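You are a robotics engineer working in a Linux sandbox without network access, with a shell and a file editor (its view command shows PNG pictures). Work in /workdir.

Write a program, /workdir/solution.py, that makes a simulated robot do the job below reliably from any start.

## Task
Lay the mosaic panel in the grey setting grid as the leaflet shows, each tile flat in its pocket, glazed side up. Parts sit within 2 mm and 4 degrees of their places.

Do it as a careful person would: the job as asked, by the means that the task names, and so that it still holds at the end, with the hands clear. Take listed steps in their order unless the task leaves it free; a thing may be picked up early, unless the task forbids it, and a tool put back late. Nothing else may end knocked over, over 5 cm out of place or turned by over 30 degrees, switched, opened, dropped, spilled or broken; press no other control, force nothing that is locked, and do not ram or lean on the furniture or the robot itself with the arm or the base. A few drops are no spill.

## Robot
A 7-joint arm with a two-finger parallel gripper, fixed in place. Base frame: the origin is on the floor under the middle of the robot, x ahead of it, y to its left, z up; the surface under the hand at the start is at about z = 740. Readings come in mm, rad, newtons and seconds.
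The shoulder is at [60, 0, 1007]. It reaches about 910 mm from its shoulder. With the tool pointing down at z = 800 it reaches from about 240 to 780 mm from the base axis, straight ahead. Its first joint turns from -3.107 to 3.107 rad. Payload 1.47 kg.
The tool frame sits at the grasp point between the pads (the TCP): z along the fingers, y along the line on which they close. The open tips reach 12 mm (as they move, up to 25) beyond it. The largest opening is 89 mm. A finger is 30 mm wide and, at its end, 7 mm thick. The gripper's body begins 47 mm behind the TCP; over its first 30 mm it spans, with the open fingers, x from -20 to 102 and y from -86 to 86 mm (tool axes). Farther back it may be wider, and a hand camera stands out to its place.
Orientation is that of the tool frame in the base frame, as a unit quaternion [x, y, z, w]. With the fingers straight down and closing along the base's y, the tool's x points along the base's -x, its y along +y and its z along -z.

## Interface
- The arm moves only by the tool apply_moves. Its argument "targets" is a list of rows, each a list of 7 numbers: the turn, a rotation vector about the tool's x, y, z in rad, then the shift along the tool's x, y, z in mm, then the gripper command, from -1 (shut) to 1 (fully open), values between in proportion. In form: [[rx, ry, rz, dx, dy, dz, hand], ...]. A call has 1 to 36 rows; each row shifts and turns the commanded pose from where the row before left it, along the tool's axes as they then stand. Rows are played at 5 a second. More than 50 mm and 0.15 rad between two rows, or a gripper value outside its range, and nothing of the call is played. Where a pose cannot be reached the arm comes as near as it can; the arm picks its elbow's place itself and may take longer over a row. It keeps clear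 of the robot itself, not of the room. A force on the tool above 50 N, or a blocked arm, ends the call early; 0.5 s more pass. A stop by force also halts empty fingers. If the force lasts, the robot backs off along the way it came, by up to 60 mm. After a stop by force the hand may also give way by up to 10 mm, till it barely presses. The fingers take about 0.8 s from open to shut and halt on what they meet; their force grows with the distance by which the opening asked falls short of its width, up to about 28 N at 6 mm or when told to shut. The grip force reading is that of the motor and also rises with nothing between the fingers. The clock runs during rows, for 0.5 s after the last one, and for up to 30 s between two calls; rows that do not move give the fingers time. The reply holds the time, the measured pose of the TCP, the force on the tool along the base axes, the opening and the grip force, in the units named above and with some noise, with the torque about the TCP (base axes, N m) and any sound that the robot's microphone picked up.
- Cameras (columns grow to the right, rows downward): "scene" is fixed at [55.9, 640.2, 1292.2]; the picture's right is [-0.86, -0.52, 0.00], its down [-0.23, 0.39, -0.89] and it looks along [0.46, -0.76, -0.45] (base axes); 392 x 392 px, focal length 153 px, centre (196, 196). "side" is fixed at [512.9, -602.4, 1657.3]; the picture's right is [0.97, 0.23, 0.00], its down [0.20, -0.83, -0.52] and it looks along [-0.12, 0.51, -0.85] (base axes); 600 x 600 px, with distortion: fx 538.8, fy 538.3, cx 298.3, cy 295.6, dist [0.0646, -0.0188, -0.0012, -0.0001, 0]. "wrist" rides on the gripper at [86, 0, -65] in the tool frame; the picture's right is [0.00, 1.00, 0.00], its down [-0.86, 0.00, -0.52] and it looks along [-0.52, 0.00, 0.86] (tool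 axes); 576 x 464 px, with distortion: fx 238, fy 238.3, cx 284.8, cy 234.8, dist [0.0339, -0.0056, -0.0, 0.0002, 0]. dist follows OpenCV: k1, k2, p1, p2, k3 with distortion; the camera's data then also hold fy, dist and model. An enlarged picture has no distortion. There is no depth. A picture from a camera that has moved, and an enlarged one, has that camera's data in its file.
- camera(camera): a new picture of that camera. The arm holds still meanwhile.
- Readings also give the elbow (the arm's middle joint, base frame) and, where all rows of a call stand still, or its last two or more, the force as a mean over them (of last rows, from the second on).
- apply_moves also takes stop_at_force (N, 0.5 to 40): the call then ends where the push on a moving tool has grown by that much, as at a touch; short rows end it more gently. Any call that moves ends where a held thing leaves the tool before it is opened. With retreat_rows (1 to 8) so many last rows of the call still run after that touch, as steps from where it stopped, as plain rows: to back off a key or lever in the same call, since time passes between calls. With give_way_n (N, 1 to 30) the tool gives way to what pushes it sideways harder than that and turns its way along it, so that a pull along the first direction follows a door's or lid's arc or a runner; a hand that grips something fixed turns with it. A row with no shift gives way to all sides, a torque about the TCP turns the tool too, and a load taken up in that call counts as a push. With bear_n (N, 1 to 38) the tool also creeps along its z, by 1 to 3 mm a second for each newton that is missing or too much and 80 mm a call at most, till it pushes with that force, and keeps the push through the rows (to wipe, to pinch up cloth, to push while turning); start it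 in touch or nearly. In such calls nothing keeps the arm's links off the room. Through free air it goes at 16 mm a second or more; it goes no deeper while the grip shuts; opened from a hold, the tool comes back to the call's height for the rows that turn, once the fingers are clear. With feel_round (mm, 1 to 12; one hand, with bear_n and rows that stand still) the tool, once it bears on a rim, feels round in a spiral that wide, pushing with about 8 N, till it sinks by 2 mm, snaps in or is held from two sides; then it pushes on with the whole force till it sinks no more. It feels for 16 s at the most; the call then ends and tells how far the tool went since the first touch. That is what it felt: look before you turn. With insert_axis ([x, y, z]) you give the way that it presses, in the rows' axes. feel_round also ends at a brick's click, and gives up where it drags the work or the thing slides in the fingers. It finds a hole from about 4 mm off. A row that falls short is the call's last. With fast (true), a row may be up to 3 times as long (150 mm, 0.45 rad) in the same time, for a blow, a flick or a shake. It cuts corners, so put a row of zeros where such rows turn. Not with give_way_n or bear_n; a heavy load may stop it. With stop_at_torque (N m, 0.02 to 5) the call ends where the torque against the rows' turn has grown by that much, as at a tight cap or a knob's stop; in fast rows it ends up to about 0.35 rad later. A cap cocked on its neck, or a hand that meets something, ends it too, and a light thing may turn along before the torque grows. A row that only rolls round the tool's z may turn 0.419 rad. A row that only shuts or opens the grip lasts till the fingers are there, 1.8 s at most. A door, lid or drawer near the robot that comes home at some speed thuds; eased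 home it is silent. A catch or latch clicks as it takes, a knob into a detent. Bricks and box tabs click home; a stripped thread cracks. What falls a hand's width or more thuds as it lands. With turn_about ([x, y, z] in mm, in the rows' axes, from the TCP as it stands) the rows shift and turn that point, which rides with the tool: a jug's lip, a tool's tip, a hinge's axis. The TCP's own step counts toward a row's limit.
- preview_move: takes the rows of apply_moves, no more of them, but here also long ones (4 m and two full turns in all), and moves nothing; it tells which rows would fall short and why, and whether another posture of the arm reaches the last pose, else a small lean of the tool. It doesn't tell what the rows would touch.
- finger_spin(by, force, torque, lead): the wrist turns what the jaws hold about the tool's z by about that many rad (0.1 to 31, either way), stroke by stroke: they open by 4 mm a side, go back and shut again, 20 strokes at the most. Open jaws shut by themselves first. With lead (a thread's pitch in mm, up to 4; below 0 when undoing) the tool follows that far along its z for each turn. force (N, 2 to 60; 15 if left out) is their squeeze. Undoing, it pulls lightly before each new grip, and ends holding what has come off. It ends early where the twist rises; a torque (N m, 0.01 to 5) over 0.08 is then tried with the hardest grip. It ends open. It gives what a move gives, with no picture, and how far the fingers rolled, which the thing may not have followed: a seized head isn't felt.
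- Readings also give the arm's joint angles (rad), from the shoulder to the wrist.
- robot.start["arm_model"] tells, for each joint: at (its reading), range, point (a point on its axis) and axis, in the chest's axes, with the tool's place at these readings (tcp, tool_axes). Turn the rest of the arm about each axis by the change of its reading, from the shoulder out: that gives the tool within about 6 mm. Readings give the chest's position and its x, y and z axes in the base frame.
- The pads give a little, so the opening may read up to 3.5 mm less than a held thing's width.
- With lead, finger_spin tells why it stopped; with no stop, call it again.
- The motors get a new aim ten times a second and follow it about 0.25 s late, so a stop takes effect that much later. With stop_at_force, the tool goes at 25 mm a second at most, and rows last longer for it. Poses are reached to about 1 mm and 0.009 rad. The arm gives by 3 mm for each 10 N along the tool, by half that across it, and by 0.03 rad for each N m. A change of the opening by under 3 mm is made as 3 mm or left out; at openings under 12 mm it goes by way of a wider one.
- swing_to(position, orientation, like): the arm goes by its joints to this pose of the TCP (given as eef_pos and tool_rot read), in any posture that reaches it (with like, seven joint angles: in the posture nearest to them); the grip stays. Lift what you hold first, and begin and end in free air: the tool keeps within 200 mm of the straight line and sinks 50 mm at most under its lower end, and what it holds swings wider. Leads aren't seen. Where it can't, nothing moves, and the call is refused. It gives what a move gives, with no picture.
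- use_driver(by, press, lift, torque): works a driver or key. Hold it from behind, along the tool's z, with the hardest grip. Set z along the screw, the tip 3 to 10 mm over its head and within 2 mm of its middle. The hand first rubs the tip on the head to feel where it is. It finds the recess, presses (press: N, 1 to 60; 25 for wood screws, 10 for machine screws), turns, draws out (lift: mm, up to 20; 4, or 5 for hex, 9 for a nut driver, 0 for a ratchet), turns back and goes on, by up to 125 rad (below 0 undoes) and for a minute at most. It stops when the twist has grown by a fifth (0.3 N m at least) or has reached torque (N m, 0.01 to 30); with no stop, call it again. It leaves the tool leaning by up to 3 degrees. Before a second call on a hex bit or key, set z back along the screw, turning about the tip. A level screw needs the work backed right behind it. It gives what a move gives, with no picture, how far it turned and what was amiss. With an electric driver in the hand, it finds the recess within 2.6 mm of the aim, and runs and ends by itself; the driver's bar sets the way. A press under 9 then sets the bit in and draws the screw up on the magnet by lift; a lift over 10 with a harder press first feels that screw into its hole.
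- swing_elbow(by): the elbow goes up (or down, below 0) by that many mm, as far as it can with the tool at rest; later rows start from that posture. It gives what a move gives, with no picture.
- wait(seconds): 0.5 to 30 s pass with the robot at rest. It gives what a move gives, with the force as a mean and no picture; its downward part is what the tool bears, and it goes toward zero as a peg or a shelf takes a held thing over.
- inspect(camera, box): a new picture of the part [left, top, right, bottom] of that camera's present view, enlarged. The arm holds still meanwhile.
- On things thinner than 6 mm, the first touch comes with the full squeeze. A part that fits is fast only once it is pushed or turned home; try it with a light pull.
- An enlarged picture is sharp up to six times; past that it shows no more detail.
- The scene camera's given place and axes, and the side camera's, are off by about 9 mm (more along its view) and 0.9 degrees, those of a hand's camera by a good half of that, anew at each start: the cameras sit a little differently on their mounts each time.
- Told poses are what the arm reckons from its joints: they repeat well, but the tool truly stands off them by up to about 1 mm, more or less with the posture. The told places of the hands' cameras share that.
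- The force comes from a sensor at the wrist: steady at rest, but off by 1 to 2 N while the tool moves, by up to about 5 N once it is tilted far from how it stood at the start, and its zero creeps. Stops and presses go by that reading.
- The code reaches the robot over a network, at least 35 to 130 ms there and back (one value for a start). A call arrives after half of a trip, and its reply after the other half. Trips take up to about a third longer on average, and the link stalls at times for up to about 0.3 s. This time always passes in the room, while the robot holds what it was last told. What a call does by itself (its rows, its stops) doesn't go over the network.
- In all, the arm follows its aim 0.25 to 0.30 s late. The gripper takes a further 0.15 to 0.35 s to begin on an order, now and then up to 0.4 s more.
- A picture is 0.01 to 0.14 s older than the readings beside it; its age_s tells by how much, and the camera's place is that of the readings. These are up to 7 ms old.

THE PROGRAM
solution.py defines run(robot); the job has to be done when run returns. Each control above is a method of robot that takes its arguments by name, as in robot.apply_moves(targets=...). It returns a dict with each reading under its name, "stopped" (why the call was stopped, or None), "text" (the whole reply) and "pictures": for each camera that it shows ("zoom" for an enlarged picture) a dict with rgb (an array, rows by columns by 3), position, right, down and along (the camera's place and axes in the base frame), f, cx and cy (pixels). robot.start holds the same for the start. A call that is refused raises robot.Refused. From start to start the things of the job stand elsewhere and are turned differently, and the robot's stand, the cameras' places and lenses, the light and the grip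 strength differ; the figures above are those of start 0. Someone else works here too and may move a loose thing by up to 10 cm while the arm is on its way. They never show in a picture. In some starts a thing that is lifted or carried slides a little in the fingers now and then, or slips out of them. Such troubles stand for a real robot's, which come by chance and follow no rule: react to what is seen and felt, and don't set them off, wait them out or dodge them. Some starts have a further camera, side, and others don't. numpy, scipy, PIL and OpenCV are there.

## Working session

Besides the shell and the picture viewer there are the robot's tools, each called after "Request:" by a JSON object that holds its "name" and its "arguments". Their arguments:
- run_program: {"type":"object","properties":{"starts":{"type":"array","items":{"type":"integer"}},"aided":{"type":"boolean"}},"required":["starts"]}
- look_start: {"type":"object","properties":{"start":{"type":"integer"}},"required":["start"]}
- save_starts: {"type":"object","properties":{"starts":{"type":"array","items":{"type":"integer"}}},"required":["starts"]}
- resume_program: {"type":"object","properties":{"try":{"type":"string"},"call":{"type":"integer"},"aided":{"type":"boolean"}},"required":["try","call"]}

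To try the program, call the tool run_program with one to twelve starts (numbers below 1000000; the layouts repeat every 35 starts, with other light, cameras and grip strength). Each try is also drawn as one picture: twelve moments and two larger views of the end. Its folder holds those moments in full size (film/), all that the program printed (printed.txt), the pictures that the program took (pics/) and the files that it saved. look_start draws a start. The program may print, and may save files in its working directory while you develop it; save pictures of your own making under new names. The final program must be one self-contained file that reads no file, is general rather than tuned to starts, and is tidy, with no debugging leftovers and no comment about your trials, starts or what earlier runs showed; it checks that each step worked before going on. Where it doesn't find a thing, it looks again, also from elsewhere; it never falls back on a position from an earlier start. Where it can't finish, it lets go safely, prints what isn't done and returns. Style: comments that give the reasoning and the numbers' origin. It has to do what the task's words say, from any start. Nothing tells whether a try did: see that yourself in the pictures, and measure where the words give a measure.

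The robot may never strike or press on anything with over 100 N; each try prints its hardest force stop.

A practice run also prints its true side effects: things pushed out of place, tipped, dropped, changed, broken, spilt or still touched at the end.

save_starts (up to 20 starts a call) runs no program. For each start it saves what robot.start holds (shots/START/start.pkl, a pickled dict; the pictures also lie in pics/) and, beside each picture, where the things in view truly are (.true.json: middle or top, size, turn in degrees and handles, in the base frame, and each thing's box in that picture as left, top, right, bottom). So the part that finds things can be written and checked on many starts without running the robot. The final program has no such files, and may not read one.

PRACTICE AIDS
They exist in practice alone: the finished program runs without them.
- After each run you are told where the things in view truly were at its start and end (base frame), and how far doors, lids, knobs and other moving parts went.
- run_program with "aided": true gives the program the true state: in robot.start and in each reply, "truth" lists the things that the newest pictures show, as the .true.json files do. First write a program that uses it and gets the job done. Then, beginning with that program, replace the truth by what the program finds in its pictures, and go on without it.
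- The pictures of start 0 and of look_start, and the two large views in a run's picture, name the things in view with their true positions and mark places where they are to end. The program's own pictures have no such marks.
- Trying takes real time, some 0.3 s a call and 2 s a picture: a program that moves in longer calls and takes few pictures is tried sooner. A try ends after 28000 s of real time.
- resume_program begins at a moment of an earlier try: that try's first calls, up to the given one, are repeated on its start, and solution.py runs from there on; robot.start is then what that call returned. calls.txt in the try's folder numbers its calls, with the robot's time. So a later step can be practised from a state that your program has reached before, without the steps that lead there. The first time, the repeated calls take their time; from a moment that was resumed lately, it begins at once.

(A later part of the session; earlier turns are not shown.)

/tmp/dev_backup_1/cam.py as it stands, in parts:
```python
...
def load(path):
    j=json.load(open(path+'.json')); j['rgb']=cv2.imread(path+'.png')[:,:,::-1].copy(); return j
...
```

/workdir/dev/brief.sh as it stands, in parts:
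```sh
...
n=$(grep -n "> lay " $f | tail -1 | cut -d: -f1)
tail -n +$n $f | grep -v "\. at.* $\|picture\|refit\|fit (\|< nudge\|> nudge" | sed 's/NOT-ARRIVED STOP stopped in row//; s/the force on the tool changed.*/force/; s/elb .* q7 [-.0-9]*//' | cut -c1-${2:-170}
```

```bash
cd /workdir; for r in 49 57 71; do echo == $r; grep -h "UPSET\|STRAY\|> put_aside\|> turn_over\|recover\|CANNOT\|FAILED\|STOP\|< pick" runs/017_start$r/log.txt | sed 's/NOT-ARRIVED STOP stopped in row//; s/the force on the tool changed.*/force/; s/elb .* q7 [-.0-9]*//; s/(G(.*//' | cut -c1-150 | tail -n +2; done
```

```text
== 49
  66.1 #45 < pick = T(grey 49x23 -0.0 0.0 22.8 y0.000 t0.000)
  66.1 #45 > put_aside T(clay 49x23 -0.0 0.0 22.8 y0.000 t0.000)
  72.3 #50  . at P(346.8 100.2 768.8 y-0.012 l-0.002) err [-0.20 -0.50 1.97] w 22.80 F [0.00 0.00 0.80]   13: force
  78.5 #56 UPSET T(grey 49x23 346.1 101.3 746.0 y3.126 t0.000) flip 
  78.5 #56 > turn_over T(grey 49x23 346.1 101.3 746.0 y3.126 t0.000) 
  78.5 #57  CANNOT (P(322.6 101.7 830.0 y6.268 l0.870))
  78.5 #58  CANNOT (P(362.9 39.6 901.1 y1.839 l0.301), P(322.6 101.7 830.0 y6.268 l0.870))
  78.5 #59  CANNOT (P(322.6 101.7 830.0 y6.268 l0.870), P(322.6 101.7 830.0 y6.268 l0.870))
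  78.5 #60  CANNOT (P(362.9 39.6 901.1 y1.839 l0.301), P(322.6 101.7 830.0 y6.268 l0.870), P(322.6 101.7 830.0 y6.268 l0.870))
  94.8 #68 > recover the grey 49 x 23 tile at column 4, row 2 [346.30 100.60 829.80]
  96.7 #71  CANNOT (P(362.9 39.8 900.0 y1.838 l0.300))
  96.7 #72  CANNOT (P(322.6 101.2 827.6 y-0.013 l0.869), P(362.9 39.8 900.0 y1.838 l0.300))
  96.7 #73  CANNOT (P(362.9 39.8 900.0 y1.838 l0.300), P(362.9 39.8 900.0 y1.838 l0.300))
  96.7 #74  CANNOT (P(322.6 101.2 827.6 y-0.013 l0.869), P(362.9 39.8 900.0 y1.838 l0.300), P(362.9 39.8 900.0 y1.838 l0.300))
 106.9 #81  STRAY (V13, V14) T(clay 49x23 344.4 66.4 745.3 y0.230 t0.080)
 120.7 #87  > put_aside T(clay 49x23 -6.0 -0.0 22.9 y0.000 t0.000)
 127.8 #93   . at P(352.7 100.3 768.3 y-0.020 l0.004) err [-0.50 -0.30 1.43] w 22.80 F [-0.10 0.00 0.90]   13: force
 132.3 #98  CANNOT (P(328.5 158.4 900.0 y-1.170 l0.300))
 132.3 #99  CANNOT (P(353.6 100.9 830.3 y-0.018 l-0.004), P(328.5 158.4 900.0 y-1.170 l0.300))
 132.3 #100  CANNOT (P(328.5 158.4 900.0 y-1.170 l0.300), P(328.5 158.4 900.0 y-1.170 l0.300))
 132.3 #101  CANNOT (P(353.6 100.9 830.3 y-0.018 l-0.004), P(328.5 158.4 900.0 y-1.170 l0.300), P(328.5 158.4 900.0 y-1.170 l0.300))
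 132.3 #102  CANNOT (P(353.6 100.9 830.3 y-0.018 l-0.004), P(353.6 100.9 830.3 y-0.018 l0.000), P(328.5 158.4 900.0 y-1.170 l0.000), P(328.5 158.4 900
 132.3 #102  TRAVEL-FAILED P(328.5 158.4 900.0 y-1.170 l0.300)
 133.9 #104  CANNOT (P(288.9 161.3 900.0 y-1.170 l0.351))
 133.9 #105  CANNOT (P(353.5 100.9 830.2 y-0.020 l-0.004), P(288.9 161.3 900.0 y-1.170 l0.351))
 133.9 #106  CANNOT (P(288.9 161.3 900.0 y-1.170 l0.351), P(288.9 161.3 900.0 y-1.170 l0.351))
 133.9 #107  CANNOT (P(353.5 100.9 830.2 y-0.020 l-0.004), P(288.9 161.3 900.0 y-1.170 l0.351), P(288.9 161.3 900.0 y-1.170 l0.351))
 133.9 #108  CANNOT (P(353.5 100.9 830.2 y-0.020 l-0.004), P(353.5 100.9 830.2 y-0.020 l0.000), P(288.9 161.3 900.0 y-1.170 l0.000), P(288.9 161.3 900
 133.9 #108  TRAVEL-FAILED P(288.9 161.3 900.0 y-1.170 l0.351)
 133.9 #108  STRAY () None
 141.6 #117  STRAY (V15, V16) T(clay 49x23 346.7 100.6 747.4 y-0.002 t0.144)
 141.6 #118  > turn_over T(clay 49x23 346.7 100.6 747.4 y-0.002 t0.144) 
 146.8 #120   CANNOT (P(323.2 100.6 830.0 y-0.002 l0.870))
 146.8 #121   CANNOT (P(324.6 90.9 900.4 y0.329 l-0.191), P(323.2 100.6 830.0 y-0.002 l0.870))
 146.8 #122   CANNOT (P(323.2 100.6 830.0 y-0.002 l0.870), P(323.2 100.6 830.0 y-0.002 l0.870))
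 146.8 #123   CANNOT (P(324.6 90.9 900.4 y0.329 l-0.191), P(323.2 100.6 830.0 y-0.002 l0.870), P(323.2 100.6 830.0 y-0.002 l0.870))
 146.8 #124   CANNOT (P(324.6 90.9 900.4 y0.329 l-0.191), P(324.8 91.0 900.4 y0.329 l0.000), P(323.2 100.6 830.0 y-0.002 l0.000), P(323.2 100.6 830.0 
 146.8 #124   TRAVEL-FAILED P(323.2 100.6 830.0 y-0.002 l0.870)
 146.8 #125   CANNOT (P(466.7 139.7 1130.0 y0.329 l0.000))
 146.8 #126   CANNOT (P(324.6 90.9 900.4 y0.329 l-0.191), P(466.7 139.7 1130.0 y0.329 l0.000))
 146.8 #127   CANNOT (P(466.7 139.7 1130.0 y0.329 l0.000), P(466.7 139.7 1130.0 y0.329 l0.000))
 146.8 #128   CANNOT (P(324.6 90.9 900.4 y0.329 l-0.191), P(466.7 139.7 1130.0 y0.329 l0.000), P(466.7 139.7 1130.0 y0.329 l0.000))
 146.8 #129   CANNOT (P(324.6 90.9 900.4 y0.329 l-0.191), P(324.8 91.0 900.4 y0.329 l0.000), P(466.7 139.7 1130.0 y0.329 l0.000), P(466.7 139.7 1130.0
 146.8 #129   TRAVEL-FAILED P(466.7 139.7 1130.0 y0.329 l0.000)
 154.0 #136  STRAY (V17, V18) T(clay 49x23 346.4 100.9 746.3 y-0.019 t0.112)
 154.0 #137  CANNOT (P(322.9 101.4 769.2 y-0.019 l0.870), P(351.1 100.8 788.0 y-0.019 l-0.701), P(301.9 101.8 805.4 y-0.019 l0.000))
 167.6 #143  > put_aside T(clay 49x23 -0.1 0.0 22.4 y0.000 t0.000)
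 168.5 #145   CANNOT (P(323.2 100.9 769.2 y-0.010 l0.870), P(351.4 100.6 788.0 y-0.010 l-0.701), P(302.2 101.1 805.4 y-0.010 l0.000))
 174.6 #150   . at P(367.0 100.2 768.6 y-0.010 l-0.000) err [0.00 0.10 2.17] w 22.80 F [-0.50 0.30 1.10]   13: force
 179.2 #155  CANNOT (P(343.2 158.5 900.0 y-1.185 l0.300))
 179.2 #156  CANNOT (P(366.5 100.2 830.0 y-0.010 l0.002), P(343.2 158.5 900.0 y-1.185 l0.300))
 179.2 #157  CANNOT (P(343.2 158.5 900.0 y-1.185 l0.300), P(343.2 158.5 900.0 y-1.185 l0.300))
 179.2 #158  CANNOT (P(366.5 100.2 830.0 y-0.010 l0.002), P(343.2 158.5 900.0 y-1.185 l0.300), P(343.2 158.5 900.0 y-1.185 l0.300))
 179.2 #159  CANNOT (P(366.5 100.2 830.0 y-0.010 l0.002), P(366.5 100.2 830.0 y-0.010 l0.000), P(343.2 158.5 900.0 y-1.185 l0.000), P(343.2 158.5 900.
 179.2 #159  TRAVEL-FAILED P(343.2 158.5 900.0 y-1.185 l0.300)
 179.2 #160  CANNOT (P(293.6 154.3 900.0 y-1.185 l0.337))
 179.2 #161  CANNOT (P(366.5 100.2 830.0 y-0.010 l0.002), P(293.6 154.3 900.0 y-1.185 l0.337))
 179.2 #162  CANNOT (P(293.6 154.3 900.0 y-1.185 l0.337), P(293.6 154.3 900.0 y-1.185 l0.337))
 179.2 #163  CANNOT (P(366.5 100.2 830.0 y-0.010 l0.002), P(293.6 154.3 900.0 y-1.185 l0.337), P(293.6 154.3 900.0 y-1.185 l0.337))
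 179.2 #164  CANNOT (P(366.5 100.2 830.0 y-0.010 l0.002), P(366.5 100.2 830.0 y-0.010 l0.000), P(293.6 154.3 900.0 y-1.185 l0.000), P(293.6 154.3 900.
 179.2 #164  TRAVEL-FAILED P(293.6 154.3 900.0 y-1.185 l0.337)
 179.2 #164  STRAY () None
 186.7 #172  STRAY (V19, V20) T(clay 49x23 367.6 100.2 745.3 y-0.007 t0.090)
 186.7 #173  > turn_over T(clay 49x23 367.6 100.2 745.3 y-0.007 t0.090) 
 224.8 #197 < recover = True
 224.8 #198  CANNOT (P(316.0 -449.3 830.0 y5.426 l0.000))
 224.8 #199  CANNOT (P(340.0 13.4 899.6 y1.813 l0.336), P(316.0 -449.3 830.0 y5.426 l0.000))
 224.8 #200  CANNOT (P(316.0 -449.3 830.0 y5.426 l0.000), P(316.0 -449.3 830.0 y5.426 l0.000))
 224.8 #201  CANNOT (P(340.0 13.4 899.6 y1.813 l0.336), P(316.0 -449.3 830.0 y5.426 l0.000), P(316.0 -449.3 830.0 y5.426 l0.000))
 224.8 #202  CANNOT (P(340.0 13.4 899.6 y1.813 l0.336), P(340.0 13.4 899.6 y1.813 l0.000), P(316.0 -449.3 830.0 y5.426 l0.000), P(316.0 -449.3 830.0 y
 224.8 #202  TRAVEL-FAILED P(316.0 -449.3 830.0 y5.426 l0.000)
 224.8 #203  CANNOT (P(489.5 20.6 1130.0 y1.813 l0.000))
 224.8 #204  CANNOT (P(340.0 13.4 899.6 y1.813 l0.336), P(489.5 20.6 1130.0 y1.813 l0.000))
 224.8 #205  CANNOT (P(489.5 20.6 1130.0 y1.813 l0.000), P(489.5 20.6 1130.0 y1.813 l0.000))
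 224.8 #206  CANNOT (P(340.0 13.4 899.6 y1.813 l0.336), P(489.5 20.6 1130.0 y1.813 l0.000), P(489.5 20.6 1130.0 y1.813 l0.000))
 224.8 #207  CANNOT (P(340.0 13.4 899.6 y1.813 l0.336), P(340.0 13.4 899.6 y1.813 l0.000), P(489.5 20.6 1130.0 y1.813 l0.000), P(489.5 20.6 1130.0 y1.
 224.8 #207  TRAVEL-FAILED P(489.5 20.6 1130.0 y1.813 l0.000)
 224.8 #207 < pick = None
 235.2 #214 < pick = T(green 101x23 -0.1 0.0 22.3 y0.000 t0.000)
 235.2 #214 > put_aside T(clay 101x23 -0.1 0.0 22.3 y0.000 t0.000)
 242.9 #220  . at P(486.5 99.1 768.2 y-0.004 l0.002) err [-0.30 -0.20 1.95] w 22.80 F [0.00 0.00 0.40]   13: force
 250.3 #227 UPSET T(green 101x23 487.6 99.0 746.0 y3.136 t0.000) flip 
 250.3 #227 > turn_over T(green 101x23 487.6 99.0 746.0 y3.136 t0.000) 
 260.8 #233  . at P(438.8 98.9 831.1 y-0.005 l0.869) err [0.80 -0.60 -53.88] w 23.20 F [-0.20 0.50 -0.30]   6: the arm was blocked (arm near the robot
 263.0 #235 > recover the green 101 x 23 tile at column 1, row 1 [486.40 98.70 830.40]
 265.0 #238  . at P(440.2 98.3 832.7 y0.039 l0.854) err [-56.03 61.83 -67.30] w 75.20 F [-0.90 1.40 0.90]   2: the arm was blocked (arm near the robot
 265.0 #238  TRAVEL-FAILED P(496.2 36.5 900.0 y1.727 l0.300)
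 266.7 #240  . at P(437.8 91.9 837.8 y0.176 l0.811) err [29.25 75.72 -62.20] w 88.70 F [-0.30 1.50 0.60]   3: the arm was blocked (arm near the robot'
 266.7 #240  TRAVEL-FAILED P(408.5 16.2 900.0 y1.727 l0.300)
 266.7 #240  STRAY () None
 272.7 #247 < recover = True
 272.7 #248  CANNOT (P(481.4 -282.9 830.0 y4.875 l0.000))
 272.7 #249  CANNOT (P(380.1 137.6 899.3 y-1.271 l0.295), P(481.4 -282.9 830.0 y4.875 l0.000))
 272.7 #250  CANNOT (P(481.4 -282.9 830.0 y4.875 l0.000), P(481.4 -282.9 830.0 y4.875 l0.000))
 272.7 #251  CANNOT (P(380.1 137.6 899.3 y-1.271 l0.295), P(481.4 -282.9 830.0 y4.875 l0.000), P(481.4 -282.9 830.0 y4.875 l0.000))
 272.7 #252  CANNOT (P(380.1 137.6 899.3 y-1.271 l0.295), P(380.1 137.6 899.3 y-1.271 l0.000), P(481.4 -282.9 830.0 y4.875 l0.000), P(481.4 -282.9 830
 272.7 #252  TRAVEL-FAILED P(481.4 -282.9 830.0 y4.875 l0.000)
 272.7 #253  CANNOT (P(455.0 169.8 1130.0 y-1.271 l0.000))
 272.7 #254  CANNOT (P(380.1 137.6 899.3 y-1.271 l0.295), P(455.0 169.8 1130.0 y-1.271 l0.000))
 272.7 #255  CANNOT (P(455.0 169.8 1130.0 y-1.271 l0.000), P(455.0 169.8 1130.0 y-1.271 l0.000))
 272.7 #256  CANNOT (P(380.1 137.6 899.3 y-1.271 l0.295), P(455.0 169.8 1130.0 y-1.271 l0.000), P(455.0 169.8 1130.0 y-1.271 l0.000))
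 272.7 #257  CANNOT (P(380.1 137.6 899.3 y-1.271 l0.295), P(380.1 137.6 899.3 y-1.271 l0.000), P(455.0 169.8 1130.0 y-1.271 l0.000), P(455.0 169.8 113
 272.7 #257  TRAVEL-FAILED P(455.0 169.8 1130.0 y-1.271 l0.000)
 272.7 #257 < pick = None
 272.7 #258  CANNOT (P(343.0 -192.3 830.0 y6.125 l0.000))
 272.7 #259  CANNOT (P(380.1 137.6 899.3 y-1.271 l0.295), P(343.0 -192.3 830.0 y6.125 l0.000))
 272.7 #260  CANNOT (P(343.0 -192.3 830.0 y6.125 l0.000), P(343.0 -192.3 830.0 y6.125 l0.000))
 272.7 #261  CANNOT (P(380.1 137.6 899.3 y-1.271 l0.295), P(343.0 -192.3 830.0 y6.125 l0.000), P(343.0 -192.3 830.0 y6.125 l0.000))
 272.7 #262  CANNOT (P(380.1 137.6 899.3 y-1.271 l0.295), P(380.1 137.6 899.3 y-1.271 l0.000), P(343.0 -192.3 830.0 y6.125 l0.000), P(343.0 -192.3 830
 272.7 #262  TRAVEL-FAILED P(343.0 -192.3 830.0 y6.125 l0.000)
 272.7 #263  CANNOT (P(455.0 169.8 1130.0 y-1.271 l0.000))
 272.7 #264  CANNOT (P(380.1 137.6 899.3 y-1.271 l0.295), P(455.0 169.8 1130.0 y-1.271 l0.000))
 272.7 #265  CANNOT (P(455.0 169.8 1130.0 y-1.271 l0.000), P(455.0 169.8 1130.0 y-1.271 l0.000))
 272.7 #266  CANNOT (P(380.1 137.6 899.3 y-1.271 l0.295), P(455.0 169.8 1130.0 y-1.271 l0.000), P(455.0 169.8 1130.0 y-1.271 l0.000))
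 272.7 #267  CANNOT (P(380.1 137.6 899.3 y-1.271 l0.295), P(380.1 137.6 899.3 y-1.271 l0.000), P(455.0 169.8 1130.0 y-1.271 l0.000), P(455.0 169.8 113
 272.7 #267  TRAVEL-FAILED P(455.0 169.8 1130.0 y-1.271 l0.000)
 272.7 #267 < pick = None
== 57
  61.6 #44 < pick = T(grey 49x23 0.1 0.0 21.9 y0.000 t0.000)
  61.6 #44 > put_aside T(clay 49x23 0.1 0.0 21.9 y0.000 t0.000)
  67.0 #49  . at P(398.9 132.1 767.9 y-0.795 l0.000) err [0.30 1.00 2.00] w 22.70 F [0.10 -0.10 0.40]   13: force
  74.2 #55 UPSET T(grey 49x23 398.3 130.7 745.9 y2.341 t0.000) flip 
  74.2 #55 > turn_over T(grey 49x23 398.3 130.7 745.9 y2.341 t0.000) 
  87.6 #63  . at P(395.4 134.0 787.8 y2.338 l-0.699) err [0.33 -0.06 1.82] w 22.70 F [0.10 0.20 0.50]   9: force
  96.1 #69 > recover the grey 49 x 23 tile at column 4, row 2 [398.70 131.10 829.90]
 100.2 #76  STRAY (V13, V14) T(clay 49x23 388.8 138.0 746.3 y2.328 t0.086)
 100.2 #77  > turn_over T(clay 49x23 388.8 138.0 746.3 y2.328 t0.086) 
 117.6 #85   . at P(386.7 141.6 788.5 y2.329 l-0.700) err [1.08 0.16 2.52] w 23.00 F [0.10 0.00 0.30]   9: force
 134.5 #98 < recover = True
 146.8 #106 < pick = T(white 49x49 0.6 -0.0 20.2 y0.000 t0.000)
 146.8 #106 > put_aside T(clay 49x49 0.6 -0.0 20.2 y0.000 t0.000)
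 154.0 #111  . at P(144.4 584.1 766.6 y0.790 l-0.003) err [0.60 0.30 2.35] w 49.30 F [0.20 0.20 0.10]   14: force
 161.3 #118 UPSET T(white 49x49 144.8 584.0 746.1 y2.361 t0.000) flip 
 161.3 #118 > turn_over T(white 49x49 144.8 584.0 746.1 y2.361 t0.000) 
 177.7 #127  . at P(141.6 587.2 788.8 y2.359 l-0.700) err [0.11 -0.12 2.82] w 49.00 F [0.00 0.20 0.60]   9: force
 186.2 #133 > recover the white 49 x 49 tile at column 2, row 2 [144.40 583.90 829.70]
 190.7 #140  STRAY (V19, V20) T(clay 49x49 136.5 591.5 746.1 y2.350 t0.023)
 203.6 #146  > put_aside T(clay 49x49 -0.3 0.0 20.2 y0.000 t0.000)
 209.1 #151   . at P(145.4 585.0 766.6 y0.784 l0.003) err [1.20 0.40 2.42] w 49.30 F [0.00 -0.20 0.40]   14: force
 216.0 #160  STRAY (V21, V22) T(clay 49x49 145.4 585.0 746.5 y0.784 t0.032)
 216.0 #161  > turn_over T(clay 49x49 145.4 585.0 746.5 y0.784 t0.032) 
 241.6 #176  CANNOT (P(136.3 522.6 900.0 y1.426 l0.300))
 247.6 #183  STRAY (V23, V24) T(clay 49x49 159.3 549.6 746.3 y2.344 t0.041)
 247.6 #184  CANNOT (P(142.5 533.2 769.2 y7.056 l0.870), P(162.7 552.8 788.0 y7.056 l-0.701), P(127.5 518.5 805.4 y7.056 l0.000))
 247.6 #185  CANNOT (P(159.3 549.6 830.0 y7.056 l0.000))
 247.6 #186  CANNOT (P(123.8 433.2 900.6 y1.438 l0.299), P(159.3 549.6 830.0 y7.056 l0.000))
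 247.6 #187  CANNOT (P(159.3 549.6 830.0 y7.056 l0.000), P(159.3 549.6 830.0 y7.056 l0.000))
 247.6 #188  CANNOT (P(123.8 433.2 900.6 y1.438 l0.299), P(159.3 549.6 830.0 y7.056 l0.000), P(159.3 549.6 830.0 y7.056 l0.000))
 247.6 #189  CANNOT (P(123.8 433.2 900.6 y1.438 l0.299), P(123.8 433.2 900.6 y1.438 l0.000), P(159.3 549.6 830.0 y7.056 l0.000), P(159.3 549.6 830.0 y
 247.6 #189  TRAVEL-FAILED P(159.3 549.6 830.0 y7.056 l0.000)
 247.6 #190  CANNOT (P(122.7 425.4 1130.0 y1.438 l0.000))
 247.6 #191  CANNOT (P(123.8 433.2 900.6 y1.438 l0.299), P(122.7 425.4 1130.0 y1.438 l0.000))
 247.6 #192  CANNOT (P(122.7 425.4 1130.0 y1.438 l0.000), P(122.7 425.4 1130.0 y1.438 l0.000))
 247.6 #193  CANNOT (P(123.8 433.2 900.6 y1.438 l0.299), P(122.7 425.4 1130.0 y1.438 l0.000), P(122.7 425.4 1130.0 y1.438 l0.000))
 247.6 #194  CANNOT (P(123.8 433.2 900.6 y1.438 l0.299), P(123.8 433.2 900.6 y1.438 l0.000), P(122.7 425.4 1130.0 y1.438 l0.000), P(122.7 425.4 1130.0
 247.6 #194  TRAVEL-FAILED P(122.7 425.4 1130.0 y1.438 l0.000)
 257.1 #201  STRAY (V25, V26) T(clay 49x49 159.9 549.4 745.8 y0.771 t0.029)
 257.1 #202  > turn_over T(clay 49x49 159.9 549.4 745.8 y0.771 t0.029) 
 276.9 #210   . at P(163.3 552.8 788.8 y0.771 l-0.697) err [0.07 0.11 2.82] w 49.00 F [-0.10 0.20 0.40]   9: force
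 291.6 #224 < recover = True
 302.8 #231 < pick = T(green 101x23 0.2 -0.0 22.3 y0.000 t0.000)
 302.8 #231 > put_aside T(clay 101x23 0.2 -0.0 22.3 y0.000 t0.000)
 308.6 #236  . at P(569.4 357.6 768.6 y2.353 l0.003) err [0.50 1.20 2.27] w 22.70 F [0.50 -0.10 0.20]   13: force
 312.7 #242 UPSET T(green 101x23 568.6 356.7 745.9 y2.350 t0.000) flip 
 312.7 #242 > turn_over T(green 101x23 568.6 356.7 745.9 y2.350 t0.000) 
 336.4 #256 > recover the green 101 x 23 tile at column 1, row 1 [568.00 356.50 829.50]
 340.8 #263  STRAY (V31, V32) T(clay 101x23 558.6 366.9 745.4 y2.341 t0.156)
 340.8 #264  > turn_over T(clay 101x23 558.6 366.9 745.4 y2.341 t0.156) 
 358.9 #272   . at P(572.2 352.2 840.6 y2.344 l-0.704) err [-1.23 0.63 2.62] w 22.70 F [0.10 -0.50 0.20]   9: force
 376.9 #285 < recover = True
 385.3 #292 < pick = T(yellow 49x23 -0.5 -0.0 22.7 y0.000 t0.000)
 385.3 #292 > put_aside T(clay 49x23 -0.5 -0.0 22.7 y0.000 t0.000)
 392.3 #297  . at P(470.5 456.8 768.9 y-0.786 l-0.002) err [0.30 -0.10 2.17] w 22.70 F [0.10 -0.10 0.30]   13: force
 400.2 #303 UPSET T(yellow 49x23 470.1 456.4 746.0 y2.363 t0.000) end 
 400.2 #303 > turn_over T(yellow 49x23 470.1 456.4 746.0 y2.363 t0.000) 
 414.3 #311  . at P(466.3 460.1 788.1 y2.365 l-0.701) err [-0.45 0.43 2.12] w 22.70 F [0.20 -0.30 0.50]   9: force
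 423.7 #317 > recover the yellow 49 x 23 tile at column 1, row 2 [470.20 456.70 829.60]
 429.6 #324  STRAY (V37, V38) T(yellow 23x12 482.6 442.8 764.2 y0.774 t0.028 H49)
 429.6 #325  > turn_over T(yellow 23x12 482.6 442.8 764.2 y0.774 t0.028 H49) 
 448.6 #336  STRAY (V39, V40) T(clay 49x23 462.2 464.5 745.6 y2.349 t0.026)
 448.6 #337  > turn_over T(clay 49x23 462.2 464.5 745.6 y2.349 t0.026) 
 465.9 #345   . at P(466.1 460.9 788.0 y-0.796 l-0.702) err [0.55 -0.30 2.02] w 22.70 F [0.40 0.20 0.40]   9: force
 482.5 #358 < recover = True
 491.9 #365 < pick = T(white 49x23 -0.1 0.0 22.9 y0.000 t0.000)
 491.9 #365 > put_aside T(clay 49x23 -0.1 0.0 22.9 y0.000 t0.000)
 500.3 #370  . at P(243.8 513.7 769.0 y0.781 l-0.001) err [-0.70 0.10 2.11] w 22.70 F [0.20 -0.20 0.90]   13: force
 506.4 #376 UPSET T(white 49x23 243.4 512.8 746.1 y0.781 t0.000) flip 
 506.4 #376 > turn_over T(white 49x23 243.4 512.8 746.1 y0.781 t0.000) 
 528.3 #389 > recover the white 49 x 23 tile at column 5, row 1 [243.90 512.90 830.10]
 529.1 #391  CANNOT (P(301.6 487.5 900.0 y2.727 l0.300))
 529.1 #392  CANNOT (P(228.7 498.1 830.1 y0.781 l-0.007), P(301.6 487.5 900.0 y2.727 l0.300))
 529.1 #393  CANNOT (P(301.6 487.5 900.0 y2.727 l0.300), P(301.6 487.5 900.0 y2.727 l0.300))
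 529.1 #394  CANNOT (P(228.7 498.1 830.1 y0.781 l-0.007), P(301.6 487.5 900.0 y2.727 l0.300), P(301.6 487.5 900.0 y2.727 l0.300))
 529.1 #395  CANNOT (P(228.7 498.1 830.1 y0.781 l-0.007), P(228.7 498.1 830.1 y0.781 l0.000), P(301.6 487.5 900.0 y2.727 l0.000), P(301.6 487.5 900.0 
 529.1 #395  TRAVEL-FAILED P(301.6 487.5 900.0 y2.727 l0.300)
 529.1 #396  CANNOT (P(271.2 402.8 900.0 y2.727 l0.300))
 529.1 #397  CANNOT (P(228.7 498.1 830.1 y0.781 l-0.007), P(271.2 402.8 900.0 y2.727 l0.300))
 529.1 #398  CANNOT (P(271.2 402.8 900.0 y2.727 l0.300), P(271.2 402.8 900.0 y2.727 l0.300))
 529.1 #399  CANNOT (P(228.7 498.1 830.1 y0.781 l-0.007), P(271.2 402.8 900.0 y2.727 l0.300), P(271.2 402.8 900.0 y2.727 l0.300))
 529.1 #400  CANNOT (P(228.7 498.1 830.1 y0.781 l-0.007), P(228.7 498.1 830.1 y0.781 l0.000), P(271.2 402.8 900.0 y2.727 l0.000), P(271.2 402.8 900.0 
 529.1 #400  TRAVEL-FAILED P(271.2 402.8 900.0 y2.727 l0.300)
 529.1 #400  STRAY () None
 535.0 #407  STRAY (V45, V46) T(white 49x12 228.3 482.5 752.7 y0.826 t0.002 H23)
 546.9 #413  > put_aside T(white 49x12 -0.3 -0.0 27.5 y0.000 t0.000 H23)
 555.9 #419   . at P(230.3 470.6 780.2 y-0.778 l-0.005) err [0.90 -0.40 3.16] w 11.90 F [0.20 0.10 0.70]   14: force
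 565.9 #429  STRAY (V47, V48) T(white 49x12 229.7 471.0 751.3 y2.362 t0.009 H23)
 565.9 #430  > turn_over T(white 49x12 229.7 471.0 751.3 y2.362 t0.009 H23) 
 579.7 #437  CANNOT (P(287.4 445.6 900.0 y2.725 l0.300))
 579.7 #438  CANNOT (P(228.0 470.0 830.9 y0.790 l0.002), P(287.4 445.6 900.0 y2.725 l0.300))
 579.7 #439  CANNOT (P(287.4 445.6 900.0 y2.725 l0.300), P(287.4 445.6 900.0 y2.725 l0.300))
 579.7 #440  CANNOT (P(228.0 470.0 830.9 y0.790 l0.002), P(287.4 445.6 900.0 y2.725 l0.300), P(287.4 445.6 900.0 y2.725 l0.300))
 579.7 #441  CANNOT (P(228.0 470.0 830.9 y0.790 l0.002), P(228.0 470.0 830.9 y0.790 l0.000), P(287.4 445.6 900.0 y2.725 l0.000), P(287.4 445.6 900.0 y
 579.7 #441  TRAVEL-FAILED P(287.4 445.6 900.0 y2.725 l0.300)
 579.7 #442  CANNOT (P(256.8 360.9 900.0 y2.725 l0.300))
 579.7 #443  CANNOT (P(228.0 470.0 830.9 y0.790 l0.002), P(256.8 360.9 900.0 y2.725 l0.300))
 579.7 #444  CANNOT (P(256.8 360.9 900.0 y2.725 l0.300), P(256.8 360.9 900.0 y2.725 l0.300))
 579.7 #445  CANNOT (P(228.0 470.0 830.9 y0.790 l0.002), P(256.8 360.9 900.0 y2.725 l0.300), P(256.8 360.9 900.0 y2.725 l0.300))
 579.7 #446  CANNOT (P(228.0 470.0 830.9 y0.790 l0.002), P(228.0 470.0 830.9 y0.790 l0.000), P(256.8 360.9 900.0 y2.725 l0.000), P(256.8 360.9 900.0 y
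 579.7 #446  TRAVEL-FAILED P(256.8 360.9 900.0 y2.725 l0.300)
 579.7 #446  STRAY () None
 585.4 #453 < recover = True
== 71
  63.7 #50 < pick = T(grey 49x23 0.1 -0.0 22.1 y0.000 t0.000)
  63.7 #50 > put_aside T(clay 49x23 0.1 -0.0 22.1 y0.000 t0.000)
  69.5 #55  . at P(216.1 316.6 768.1 y0.784 l0.002) err [0.40 1.00 2.04] w 23.10 F [0.00 0.40 0.60]   13: force
  75.2 #61 UPSET T(grey 49x23 217.1 316.4 746.0 y0.772 t0.000) flip 
  75.2 #61 > turn_over T(grey 49x23 217.1 316.4 746.0 y0.772 t0.000) 
  92.1 #69  . at P(220.5 319.8 787.3 y0.768 l-0.702) err [0.08 0.11 1.32] w 22.90 F [-0.20 0.20 0.30]   9: force
 101.4 #76 > recover the grey 49 x 23 tile at column 4, row 2 [215.10 316.20 830.00]
 110.1 #85  STRAY (V14, V15) T(clay 49x23 227.2 325.2 744.2 y0.757 t0.122)
 124.8 #92  > put_aside T(clay 49x23 0.1 -0.0 22.6 y0.000 t0.000)
 137.3 #107  STRAY (V16, V17) T(clay 49x23 216.2 315.4 744.9 y0.773 t0.104)
 137.3 #108  > turn_over T(clay 49x23 216.2 315.4 744.9 y0.773 t0.104) 
 157.3 #117   . at P(219.7 318.7 787.7 y0.776 l-0.696) err [0.18 -0.03 1.72] w 22.90 F [-0.20 0.00 0.40]   9: force
 170.5 #131 < recover = True
 179.8 #138 < pick = T(white 49x49 -0.3 0.0 21.0 y0.000 t0.000)
 179.8 #138 > put_aside T(clay 49x49 -0.3 0.0 21.0 y0.000 t0.000)
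 186.6 #144  . at P(554.2 3.5 766.8 y0.777 l-0.003) err [0.30 0.20 1.84] w 48.90 F [0.10 0.10 -0.70]   13: force
 190.7 #150 UPSET T(white 49x49 554.2 2.1 746.1 y2.340 t0.000) flip 
 190.7 #150 > turn_over T(white 49x49 554.2 2.1 746.1 y2.340 t0.000) 
 217.8 #164 > recover the white 49 x 49 tile at column 2, row 2 [552.60 3.20 829.30]
 227.9 #172  STRAY (V22, V23) T(clay 49x49 547.2 -6.1 746.5 y0.761 t0.081)
 227.9 #173  > turn_over T(clay 49x49 547.2 -6.1 746.5 y0.761 t0.081) 
 244.7 #181   . at P(550.6 -2.7 788.1 y0.762 l-0.698) err [-0.04 0.17 2.12] w 48.90 F [-0.60 -0.20 -0.10]   9: force
 259.7 #194 < recover = True
 268.8 #202 < pick = None
 279.7 #209 < pick = T(blue 49x23 -0.3 0.0 22.4 y0.000 t0.000)
 279.7 #209 > put_aside T(clay 49x23 -0.3 0.0 22.4 y0.000 t0.000)
 285.2 #214  . at P(286.1 217.5 768.5 y2.345 l0.000) err [0.00 1.10 2.12] w 22.90 F [-0.20 -0.30 0.30]   13: force
 289.1 #220 UPSET T(blue 49x23 286.7 217.3 746.0 y2.342 t0.000) flip 
 289.1 #220 > turn_over T(blue 49x23 286.7 217.3 746.0 y2.342 t0.000) 
 302.3 #228  . at P(283.5 221.1 787.6 y2.340 l-0.700) err [0.03 0.46 1.62] w 22.90 F [-0.40 0.20 -0.70]   9: force
 310.6 #234 > recover the blue 49 x 23 tile at column 6, row 2 [286.00 217.10 830.00]
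 314.0 #241  STRAY (V29, V30) T(clay 49x23 279.4 225.4 744.7 y2.331 t0.085)
 314.0 #242  > turn_over T(clay 49x23 279.4 225.4 744.7 y2.331 t0.085) 
 330.1 #250   . at P(276.1 228.5 788.5 y2.323 l-0.696) err [-0.11 -0.34 2.52] w 22.90 F [-0.30 -0.50 -0.10]   9: force
 347.1 #264 < recover = True
 357.1 #272 < pick = T(white 23x49 0.1 0.0 21.0 y0.000 t0.000)
 357.1 #272 > put_aside T(clay 23x49 0.1 0.0 21.0 y0.000 t0.000)
 362.4 #277  . at P(370.6 160.0 767.0 y0.777 l0.000) err [0.30 -0.50 2.05] w 48.90 F [0.40 0.00 -0.30]   14: force
 367.1 #283 UPSET T(white 49x23 370.2 159.4 746.0 y2.340 t0.000) flip 
 367.1 #283 > turn_over T(white 49x23 370.2 159.4 746.0 y2.340 t0.000) 
 381.6 #292  . at P(368.0 162.6 788.5 y2.337 l-0.701) err [1.08 -0.19 2.52] w 23.10 F [-0.30 0.00 -0.70]   9: force
 389.6 #298 > recover the white 49 x 23 tile at column 5, row 1 [370.60 158.80 829.50]
 394.2 #306  STRAY (V35, V36) T(clay 49x23 363.9 166.8 746.8 y2.327 t0.027)
 394.2 #307  > turn_over T(clay 49x23 363.9 166.8 746.8 y2.327 t0.027) 
 411.2 #316   . at P(361.4 170.6 789.0 y2.331 l-0.701) err [0.69 0.39 3.02] w 22.90 F [-0.50 -0.10 -0.30]   9: force
 427.5 #329 < recover = True
```

View /workdir/runs/017_start57/film.png

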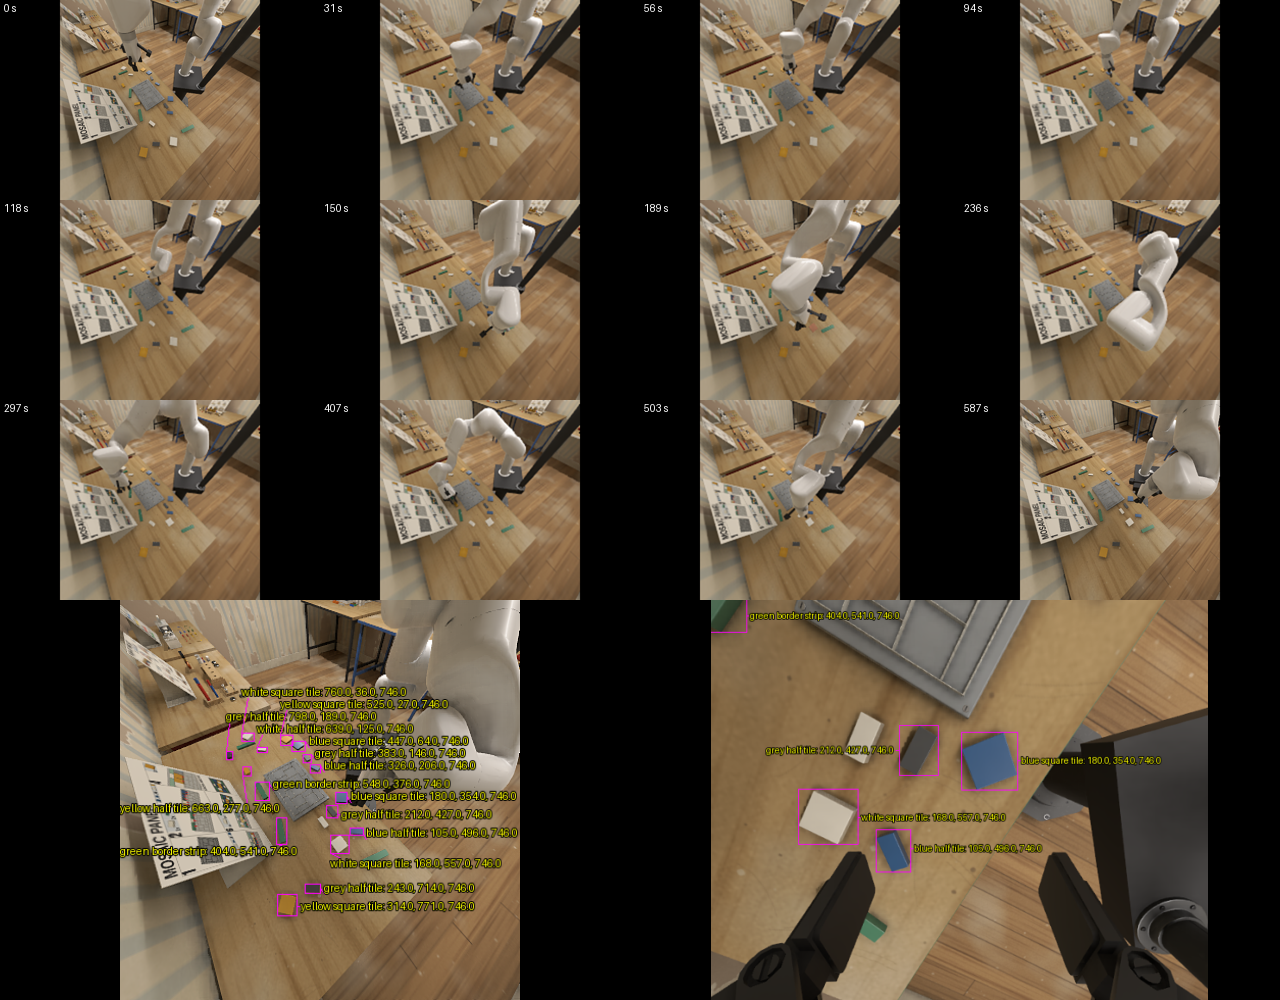

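```bash
cd /workdir; awk '$1>=215 && $1<=243' runs/017_start57/log.txt | grep -v "picture\|tiles" | cut -c1-220 | head -24; echo; awk '$1>=78 && $1<=97' runs/017_start49/log.txt | grep -v "picture\|tiles\|CANNOT" | cut -c1-220 | head -16; python3 - <<'EOF'
import pickle
s=pickle.load(open('/workdir/shots/0/start.pkl','rb'))
print(s['arm_model'])
EOF
```

```text
 216.0 #159  . at P(69.7 499.5 900.2 y-0.074 l0.293) err [0.15 0.07 0.20] w 88.90 F [0.00 0.00 -0.30] elb 1282 q7 1.85  
 216.0 #160  STRAY (V21, V22) T(clay 49x49 145.4 585.0 746.5 y0.784 t0.032)
 216.0 #161  > turn_over T(clay 49x49 145.4 585.0 746.5 y0.784 t0.032) (G(P(161.9 568.4 769.2 y2.354 l0.870) 49/49 open 61), P(142.1 588.3 788.0 y2.354 l-0.701), P(176.8 553.5 805.4 y2.354 l0.000))
 223.6 #163   . at P(162.0 568.1 830.3 y2.355 l0.868) err [0.05 -0.26 0.30] w 60.80 F [0.10 0.40 0.70] elb 1155 q7 0.92  
 224.8 #164   . at P(161.6 568.5 788.7 y2.355 l0.873) err [-0.35 0.14 0.50] w 60.80 F [0.20 0.00 0.00] elb 1132 q7 0.82  
 226.2 #165   . at P(161.5 568.2 768.6 y2.355 l0.873) err [-0.45 -0.16 -0.60] w 60.80 F [0.00 0.10 -0.10] elb 1120 q7 0.79  
 228.1 #166   . at P(161.4 568.1 768.5 y2.354 l0.866) err [-0.32 -0.18 -0.40] w 49.00 F [0.00 0.10 0.00] elb 1120 q7 0.80  
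 229.7 #167   . at P(161.4 568.0 833.2 y2.354 l0.866) err [0.00 -0.10 0.22] w 49.00 F [-0.10 0.40 -0.70] elb 1157 q7 0.93  
 231.8 #168   . at P(151.5 578.3 818.5 y2.350 l0.098) err [9.44 -10.02 15.52] w 49.00 F [0.20 0.00 -0.60] elb 1042 q7 1.99 NOT-ARRIVED 
 233.2 #169   . at P(151.6 577.8 818.5 y2.350 l0.098) err [0.10 -0.50 0.00] w 61.20 F [0.30 0.00 -0.10] elb 1046 q7 1.98  
 234.7 #170   . at P(151.3 576.7 835.4 y2.350 l0.098) err [-0.30 -1.10 0.00] w 61.20 F [0.20 0.10 -0.30] elb 1050 q7 1.99  
 236.1 #172   . at P(176.0 552.2 835.3 y2.351 l-0.004) err [-0.78 -1.27 -0.10] w 0.00 F [0.10 0.00 -0.20] elb 1076 q7 1.92  
 237.9 #173   . at P(176.9 553.1 805.7 y2.351 l-0.004) err [0.12 -0.37 0.30] w 0.00 F [0.10 0.10 -0.10] elb 1068 q7 1.90  
 240.6 #174   . at P(164.1 565.3 813.2 y2.356 l0.006) err [4.26 -5.17 -1.20] w 0.00 F [-0.10 0.50 -0.10] elb 1035 q7 1.84 NOT-ARRIVED 
 240.6 #174  < turn_over = None
 241.6 #175  . at P(163.0 564.0 830.0 y2.356 l0.005) err [-1.10 -1.30 0.00] w 0.00 F [0.00 0.00 -0.20] elb 1039 q7 1.93  
 241.6 #176  CANNOT (P(136.3 522.6 900.0 y1.426 l0.300))

  78.5 #54 . at P(362.9 39.6 901.1 y1.839 l0.301) err [-0.03 -0.23 1.10] w 88.70 F [-0.50 0.20 0.50] elb 1292 q7 -1.93  
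  78.5 #56 UPSET T(grey 49x23 346.1 101.3 746.0 y3.126 t0.000) flip (G(P(322.6 101.7 769.2 y6.268 l0.870) 49/23 open 35), P(350.8 101.2 788.0 y6.268 l-0.701), P(301.6 102.0 805.4 y6.268 l0.000))
  78.5 #56 > turn_over T(grey 49x23 346.1 101.3 746.0 y3.126 t0.000) (G(P(322.6 101.7 769.2 y6.268 l0.870) 49/23 open 35), P(350.8 101.2 788.0 y6.268 l-0.701), P(301.6 102.0 805.4 y6.268 l0.000))
  86.7 #62  . at P(322.3 101.7 830.4 y-0.013 l0.858) err [-0.32 0.04 0.40] w 34.40 F [-0.60 0.00 0.30] elb 1274 q7 2.52  
  88.0 #63  . at P(322.9 102.5 788.4 y-0.016 l0.869) err [0.28 0.84 0.20] w 34.40 F [-0.60 0.20 0.40] elb 1302 q7 2.86  
  89.5 #64  . at P(322.3 101.5 768.7 y-0.012 l0.869) err [-0.32 -0.16 -0.50] w 34.40 F [-0.40 0.20 0.40] elb 1305 q7 2.97  
  90.9 #65  . at P(322.3 101.5 768.9 y-0.012 l0.869) err [-0.16 -0.08 -0.05] w 23.20 F [-0.40 0.30 1.10] elb 1305 q7 2.97  
  92.6 #66  . at P(322.6 101.1 827.6 y-0.013 l0.869) err [0.30 -0.40 -5.38] w 23.20 F [-0.40 0.00 -0.20] elb 1276 q7 2.57 NOT-ARRIVED 
  93.9 #67  . at P(322.6 101.2 827.6 y-0.013 l0.869) err [0.00 0.10 0.00] w 34.80 F [-0.30 0.40 0.30] elb 1276 q7 2.57  
  94.8 #68  . at P(322.6 101.2 827.6 y-0.013 l0.869) err [0.00 0.00 -2.40] w 34.80 F [-0.50 0.20 0.30] elb 1276 q7 2.57  
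  94.8 #68 < turn_over = None
  94.8 #68 > recover the grey 49 x 23 tile at column 4, row 2 [346.30 100.60 829.80]
  95.7 #69  . at P(322.6 101.2 827.6 y-0.013 l0.869) err [0.00 0.00 -2.40] w 34.80 F [-0.40 -0.10 0.40] elb 1276 q7 2.57  
  96.7 #70  . at P(322.6 101.2 827.6 y-0.013 l0.869) err [0.00 0.00 -1.20] w 34.80 F [-0.40 0.10 0.30] elb 1276 q7 2.57  
{'at': [1.66749, -0.69848, -1.10113, 2.14553, -0.62186, 1.39818, -2.33612], 'range': [[-3.05433, 3.05433], [-2.02458, 2.05949], [-3.05433, 3.05433], [-0.05236, 3.15905], [-3.05433, 3.05433], [-1.65806, 3.10669], [-3.05433, 3.05433]], 'point': [[60.0, 0.0, 0.0], [60.0, 0.0, 0.0], [78.2, -187.5, 224.4], [123.0, -164.9, 239.7], [397.0, 54.7, 242.8], [397.0, 54.7, 242.8], [449.7, 109.4, 145.8]], 'axis': [[0.0, 0.0, 1.0], [-0.9953, -0.0966, 0.0], [0.0621, -0.64, 0.7658], [-0.5164, 0.636, 0.5734], [0.6832, 0.7097, -0.172], [-0.7205, 0.6934, -0.0005], [0.0002, -0.0005, -1.0]], 'slides': [False, False, False, False, False, False, False], 'tcp': [449.8, 109.3, -4.0], 'tool_axes': [[-1.0, 0.0009, -0.0002], [0.0009, 1.0, -0.0005], [0.0002, -0.0005, -1.0]]}
```

```bash
cd /workdir; grep "tiles V" runs/017_start57/log.txt | grep -o "^ *[0-9.]* \|T(blue 49x23 1[0-9][0-9][^)]*)" | paste -sd' ' | sed 's/  */ /g' | cut -c1-1500; awk '$1>=256 && $1<=292' runs/017_start57/log.txt | grep -v "picture\|tiles" | cut -c1-170 | head -24
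```

```text
 43.8 T(blue 49x23 171.0 483.9 746.0 y0.077 t0.000) 47.4 50.3 56.1 74.2 98.6 100.2 133.0 134.5 140.8 161.3 T(blue 49x23 171.6 482.0 746.0 y0.074 t0.000) 188.8 T(blue 49x23 171.4 481.9 746.0 y0.072 t0.000) 190.7 T(blue 49x23 171.8 482.2 746.0 y0.078 t0.000) 214.2 T(blue 49x23 171.2 482.6 746.0 y0.078 t0.000) 216.0 T(blue 49x23 171.7 482.8 746.0 y0.076 t0.000) 244.7 T(blue 49x23 171.0 482.5 746.0 y0.076 t0.000) 247.6 T(blue 49x23 171.5 482.7 746.0 y0.078 t0.000) 255.1 T(blue 49x23 171.6 482.3 746.0 y0.075 t0.000) 257.1 T(blue 49x23 171.6 482.2 746.0 y0.078 t0.000) 289.8 T(blue 49x23 171.6 482.8 746.0 y0.072 t0.000) 291.6 T(blue 49x23 171.9 483.2 746.0 y0.075 t0.000) 296.6 312.7 338.5 340.8 375.5 376.9 380.0 400.2 427.4 429.6 447.0 448.6 480.7 482.5 486.6 506.4 T(blue 49x23 171.6 482.1 746.0 y0.077 t0.000) 533.2 535.0 562.8 T(blue 49x23 104.3 497.8 746.0 y0.058 t0.000) 565.9 583.7 T(blue 49x23 104.0 497.9 746.0 y0.060 t0.000) 585.4 
 257.1 #200  . at P(201.2 444.7 900.1 y2.873 l0.307) err [-3.18 -0.73 0.10] w 88.90 F [0.40 -0.40 0.20] elb 1214 q7 1.02  
 257.1 #201  STRAY (V25, V26) T(clay 49x49 159.9 549.4 745.8 y0.771 t0.029)
 257.1 #202  > turn_over T(clay 49x49 159.9 549.4 745.8 y0.771 t0.029) (G(P(143.0 533.0 769.2 y0.771 l0.870) 49/49 open 61), P(163.2 552.7 788.0 y0.771 l-0.701), P(128.0 
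 264.8 #204   . at P(143.3 533.1 829.9 y0.761 l0.867) err [0.27 0.05 -0.10] w 60.80 F [0.40 0.30 -0.20] elb 1254 q7 2.26  
 266.0 #205   . at P(142.4 533.8 788.1 y0.764 l0.870) err [-0.63 0.75 -0.10] w 60.80 F [0.10 0.10 -0.20] elb 1230 q7 2.33  
 267.4 #206   . at P(142.6 533.4 769.4 y0.775 l0.867) err [-0.43 0.35 0.20] w 60.80 F [0.40 -0.30 -0.10] elb 1219 q7 2.36  
 269.4 #207   . at P(142.5 533.1 769.6 y0.773 l0.867) err [-0.31 -0.12 0.30] w 49.00 F [0.30 -0.30 -0.20] elb 1219 q7 2.37  
 271.0 #208   . at P(143.0 533.0 832.5 y0.773 l0.867) err [0.50 -0.10 -0.48] w 49.00 F [0.20 -0.10 -0.90] elb 1256 q7 2.25  
 274.2 #209   . at P(162.8 552.4 803.1 y0.774 l-0.702) err [-0.43 -0.29 0.12] w 49.00 F [-0.20 -0.30 -1.00] elb 1050 q7 0.79  
 276.9 #210   . at P(163.3 552.8 788.8 y0.771 l-0.697) err [0.07 0.11 2.82] w 49.00 F [-0.10 0.20 0.40] elb 1045 q7 0.78 NOT-ARRIVED STOP stopped in row 9: the force on t
 278.1 #211   . at P(163.3 552.7 788.8 y0.772 l-0.700) err [0.00 -0.10 0.00] w 61.20 F [0.10 -0.10 0.00] elb 1045 q7 0.79  
 279.1 #212   . at P(163.0 552.4 835.2 y0.766 l-0.702) err [-0.30 -0.30 -0.20] w 61.20 F [0.40 0.10 -0.10] elb 1064 q7 0.80  
 281.0 #214   . at P(128.2 517.9 835.1 y0.769 l0.003) err [0.25 -0.49 -0.30] w 0.00 F [0.20 -0.10 -0.10] elb 1215 q7 1.20  
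 282.8 #215   . at P(127.3 518.5 805.1 y0.769 l0.000) err [-0.65 0.11 -0.30] w 0.00 F [0.20 0.00 -0.50] elb 1205 q7 1.22  
 285.2 #216   . at P(145.5 535.4 813.9 y0.769 l-0.003) err [0.34 0.28 -0.50] w 0.00 F [0.10 -0.30 -0.20] elb 1196 q7 1.17  
 285.2 #216  < turn_over = None
 286.0 #217  . at P(145.4 534.9 830.0 y0.769 l0.000) err [-0.10 -0.50 0.00] w 0.00 F [0.50 -0.10 -0.20] elb 1203 q7 1.16  
 287.4 #218  . at P(145.6 535.4 830.4 y0.769 l-0.002) err [0.15 0.25 0.40] w 0.00 F [0.20 0.00 -0.20] elb 1247 q7 0.87  
 289.8 #220  . at P(96.8 556.2 900.2 y-0.111 l0.300) err [-0.43 -0.07 0.20] w 88.90 F [0.10 -0.20 -0.20] elb 1256 q7 2.00  
 291.6 #223  . at P(82.0 468.3 900.0 y-0.109 l0.300) err [0.86 0.58 0.00] w 88.90 F [0.20 -0.10 -0.20] elb 1292 q7 2.00  
 291.6 #224 < recover = True
 291.6 #224 > pick T(green 101x23 562.5 353.3 745.9 y1.886 t0.000) G(P(562.5 353.3 768.3 y1.886 l0.000) 101/23 open 35)
```

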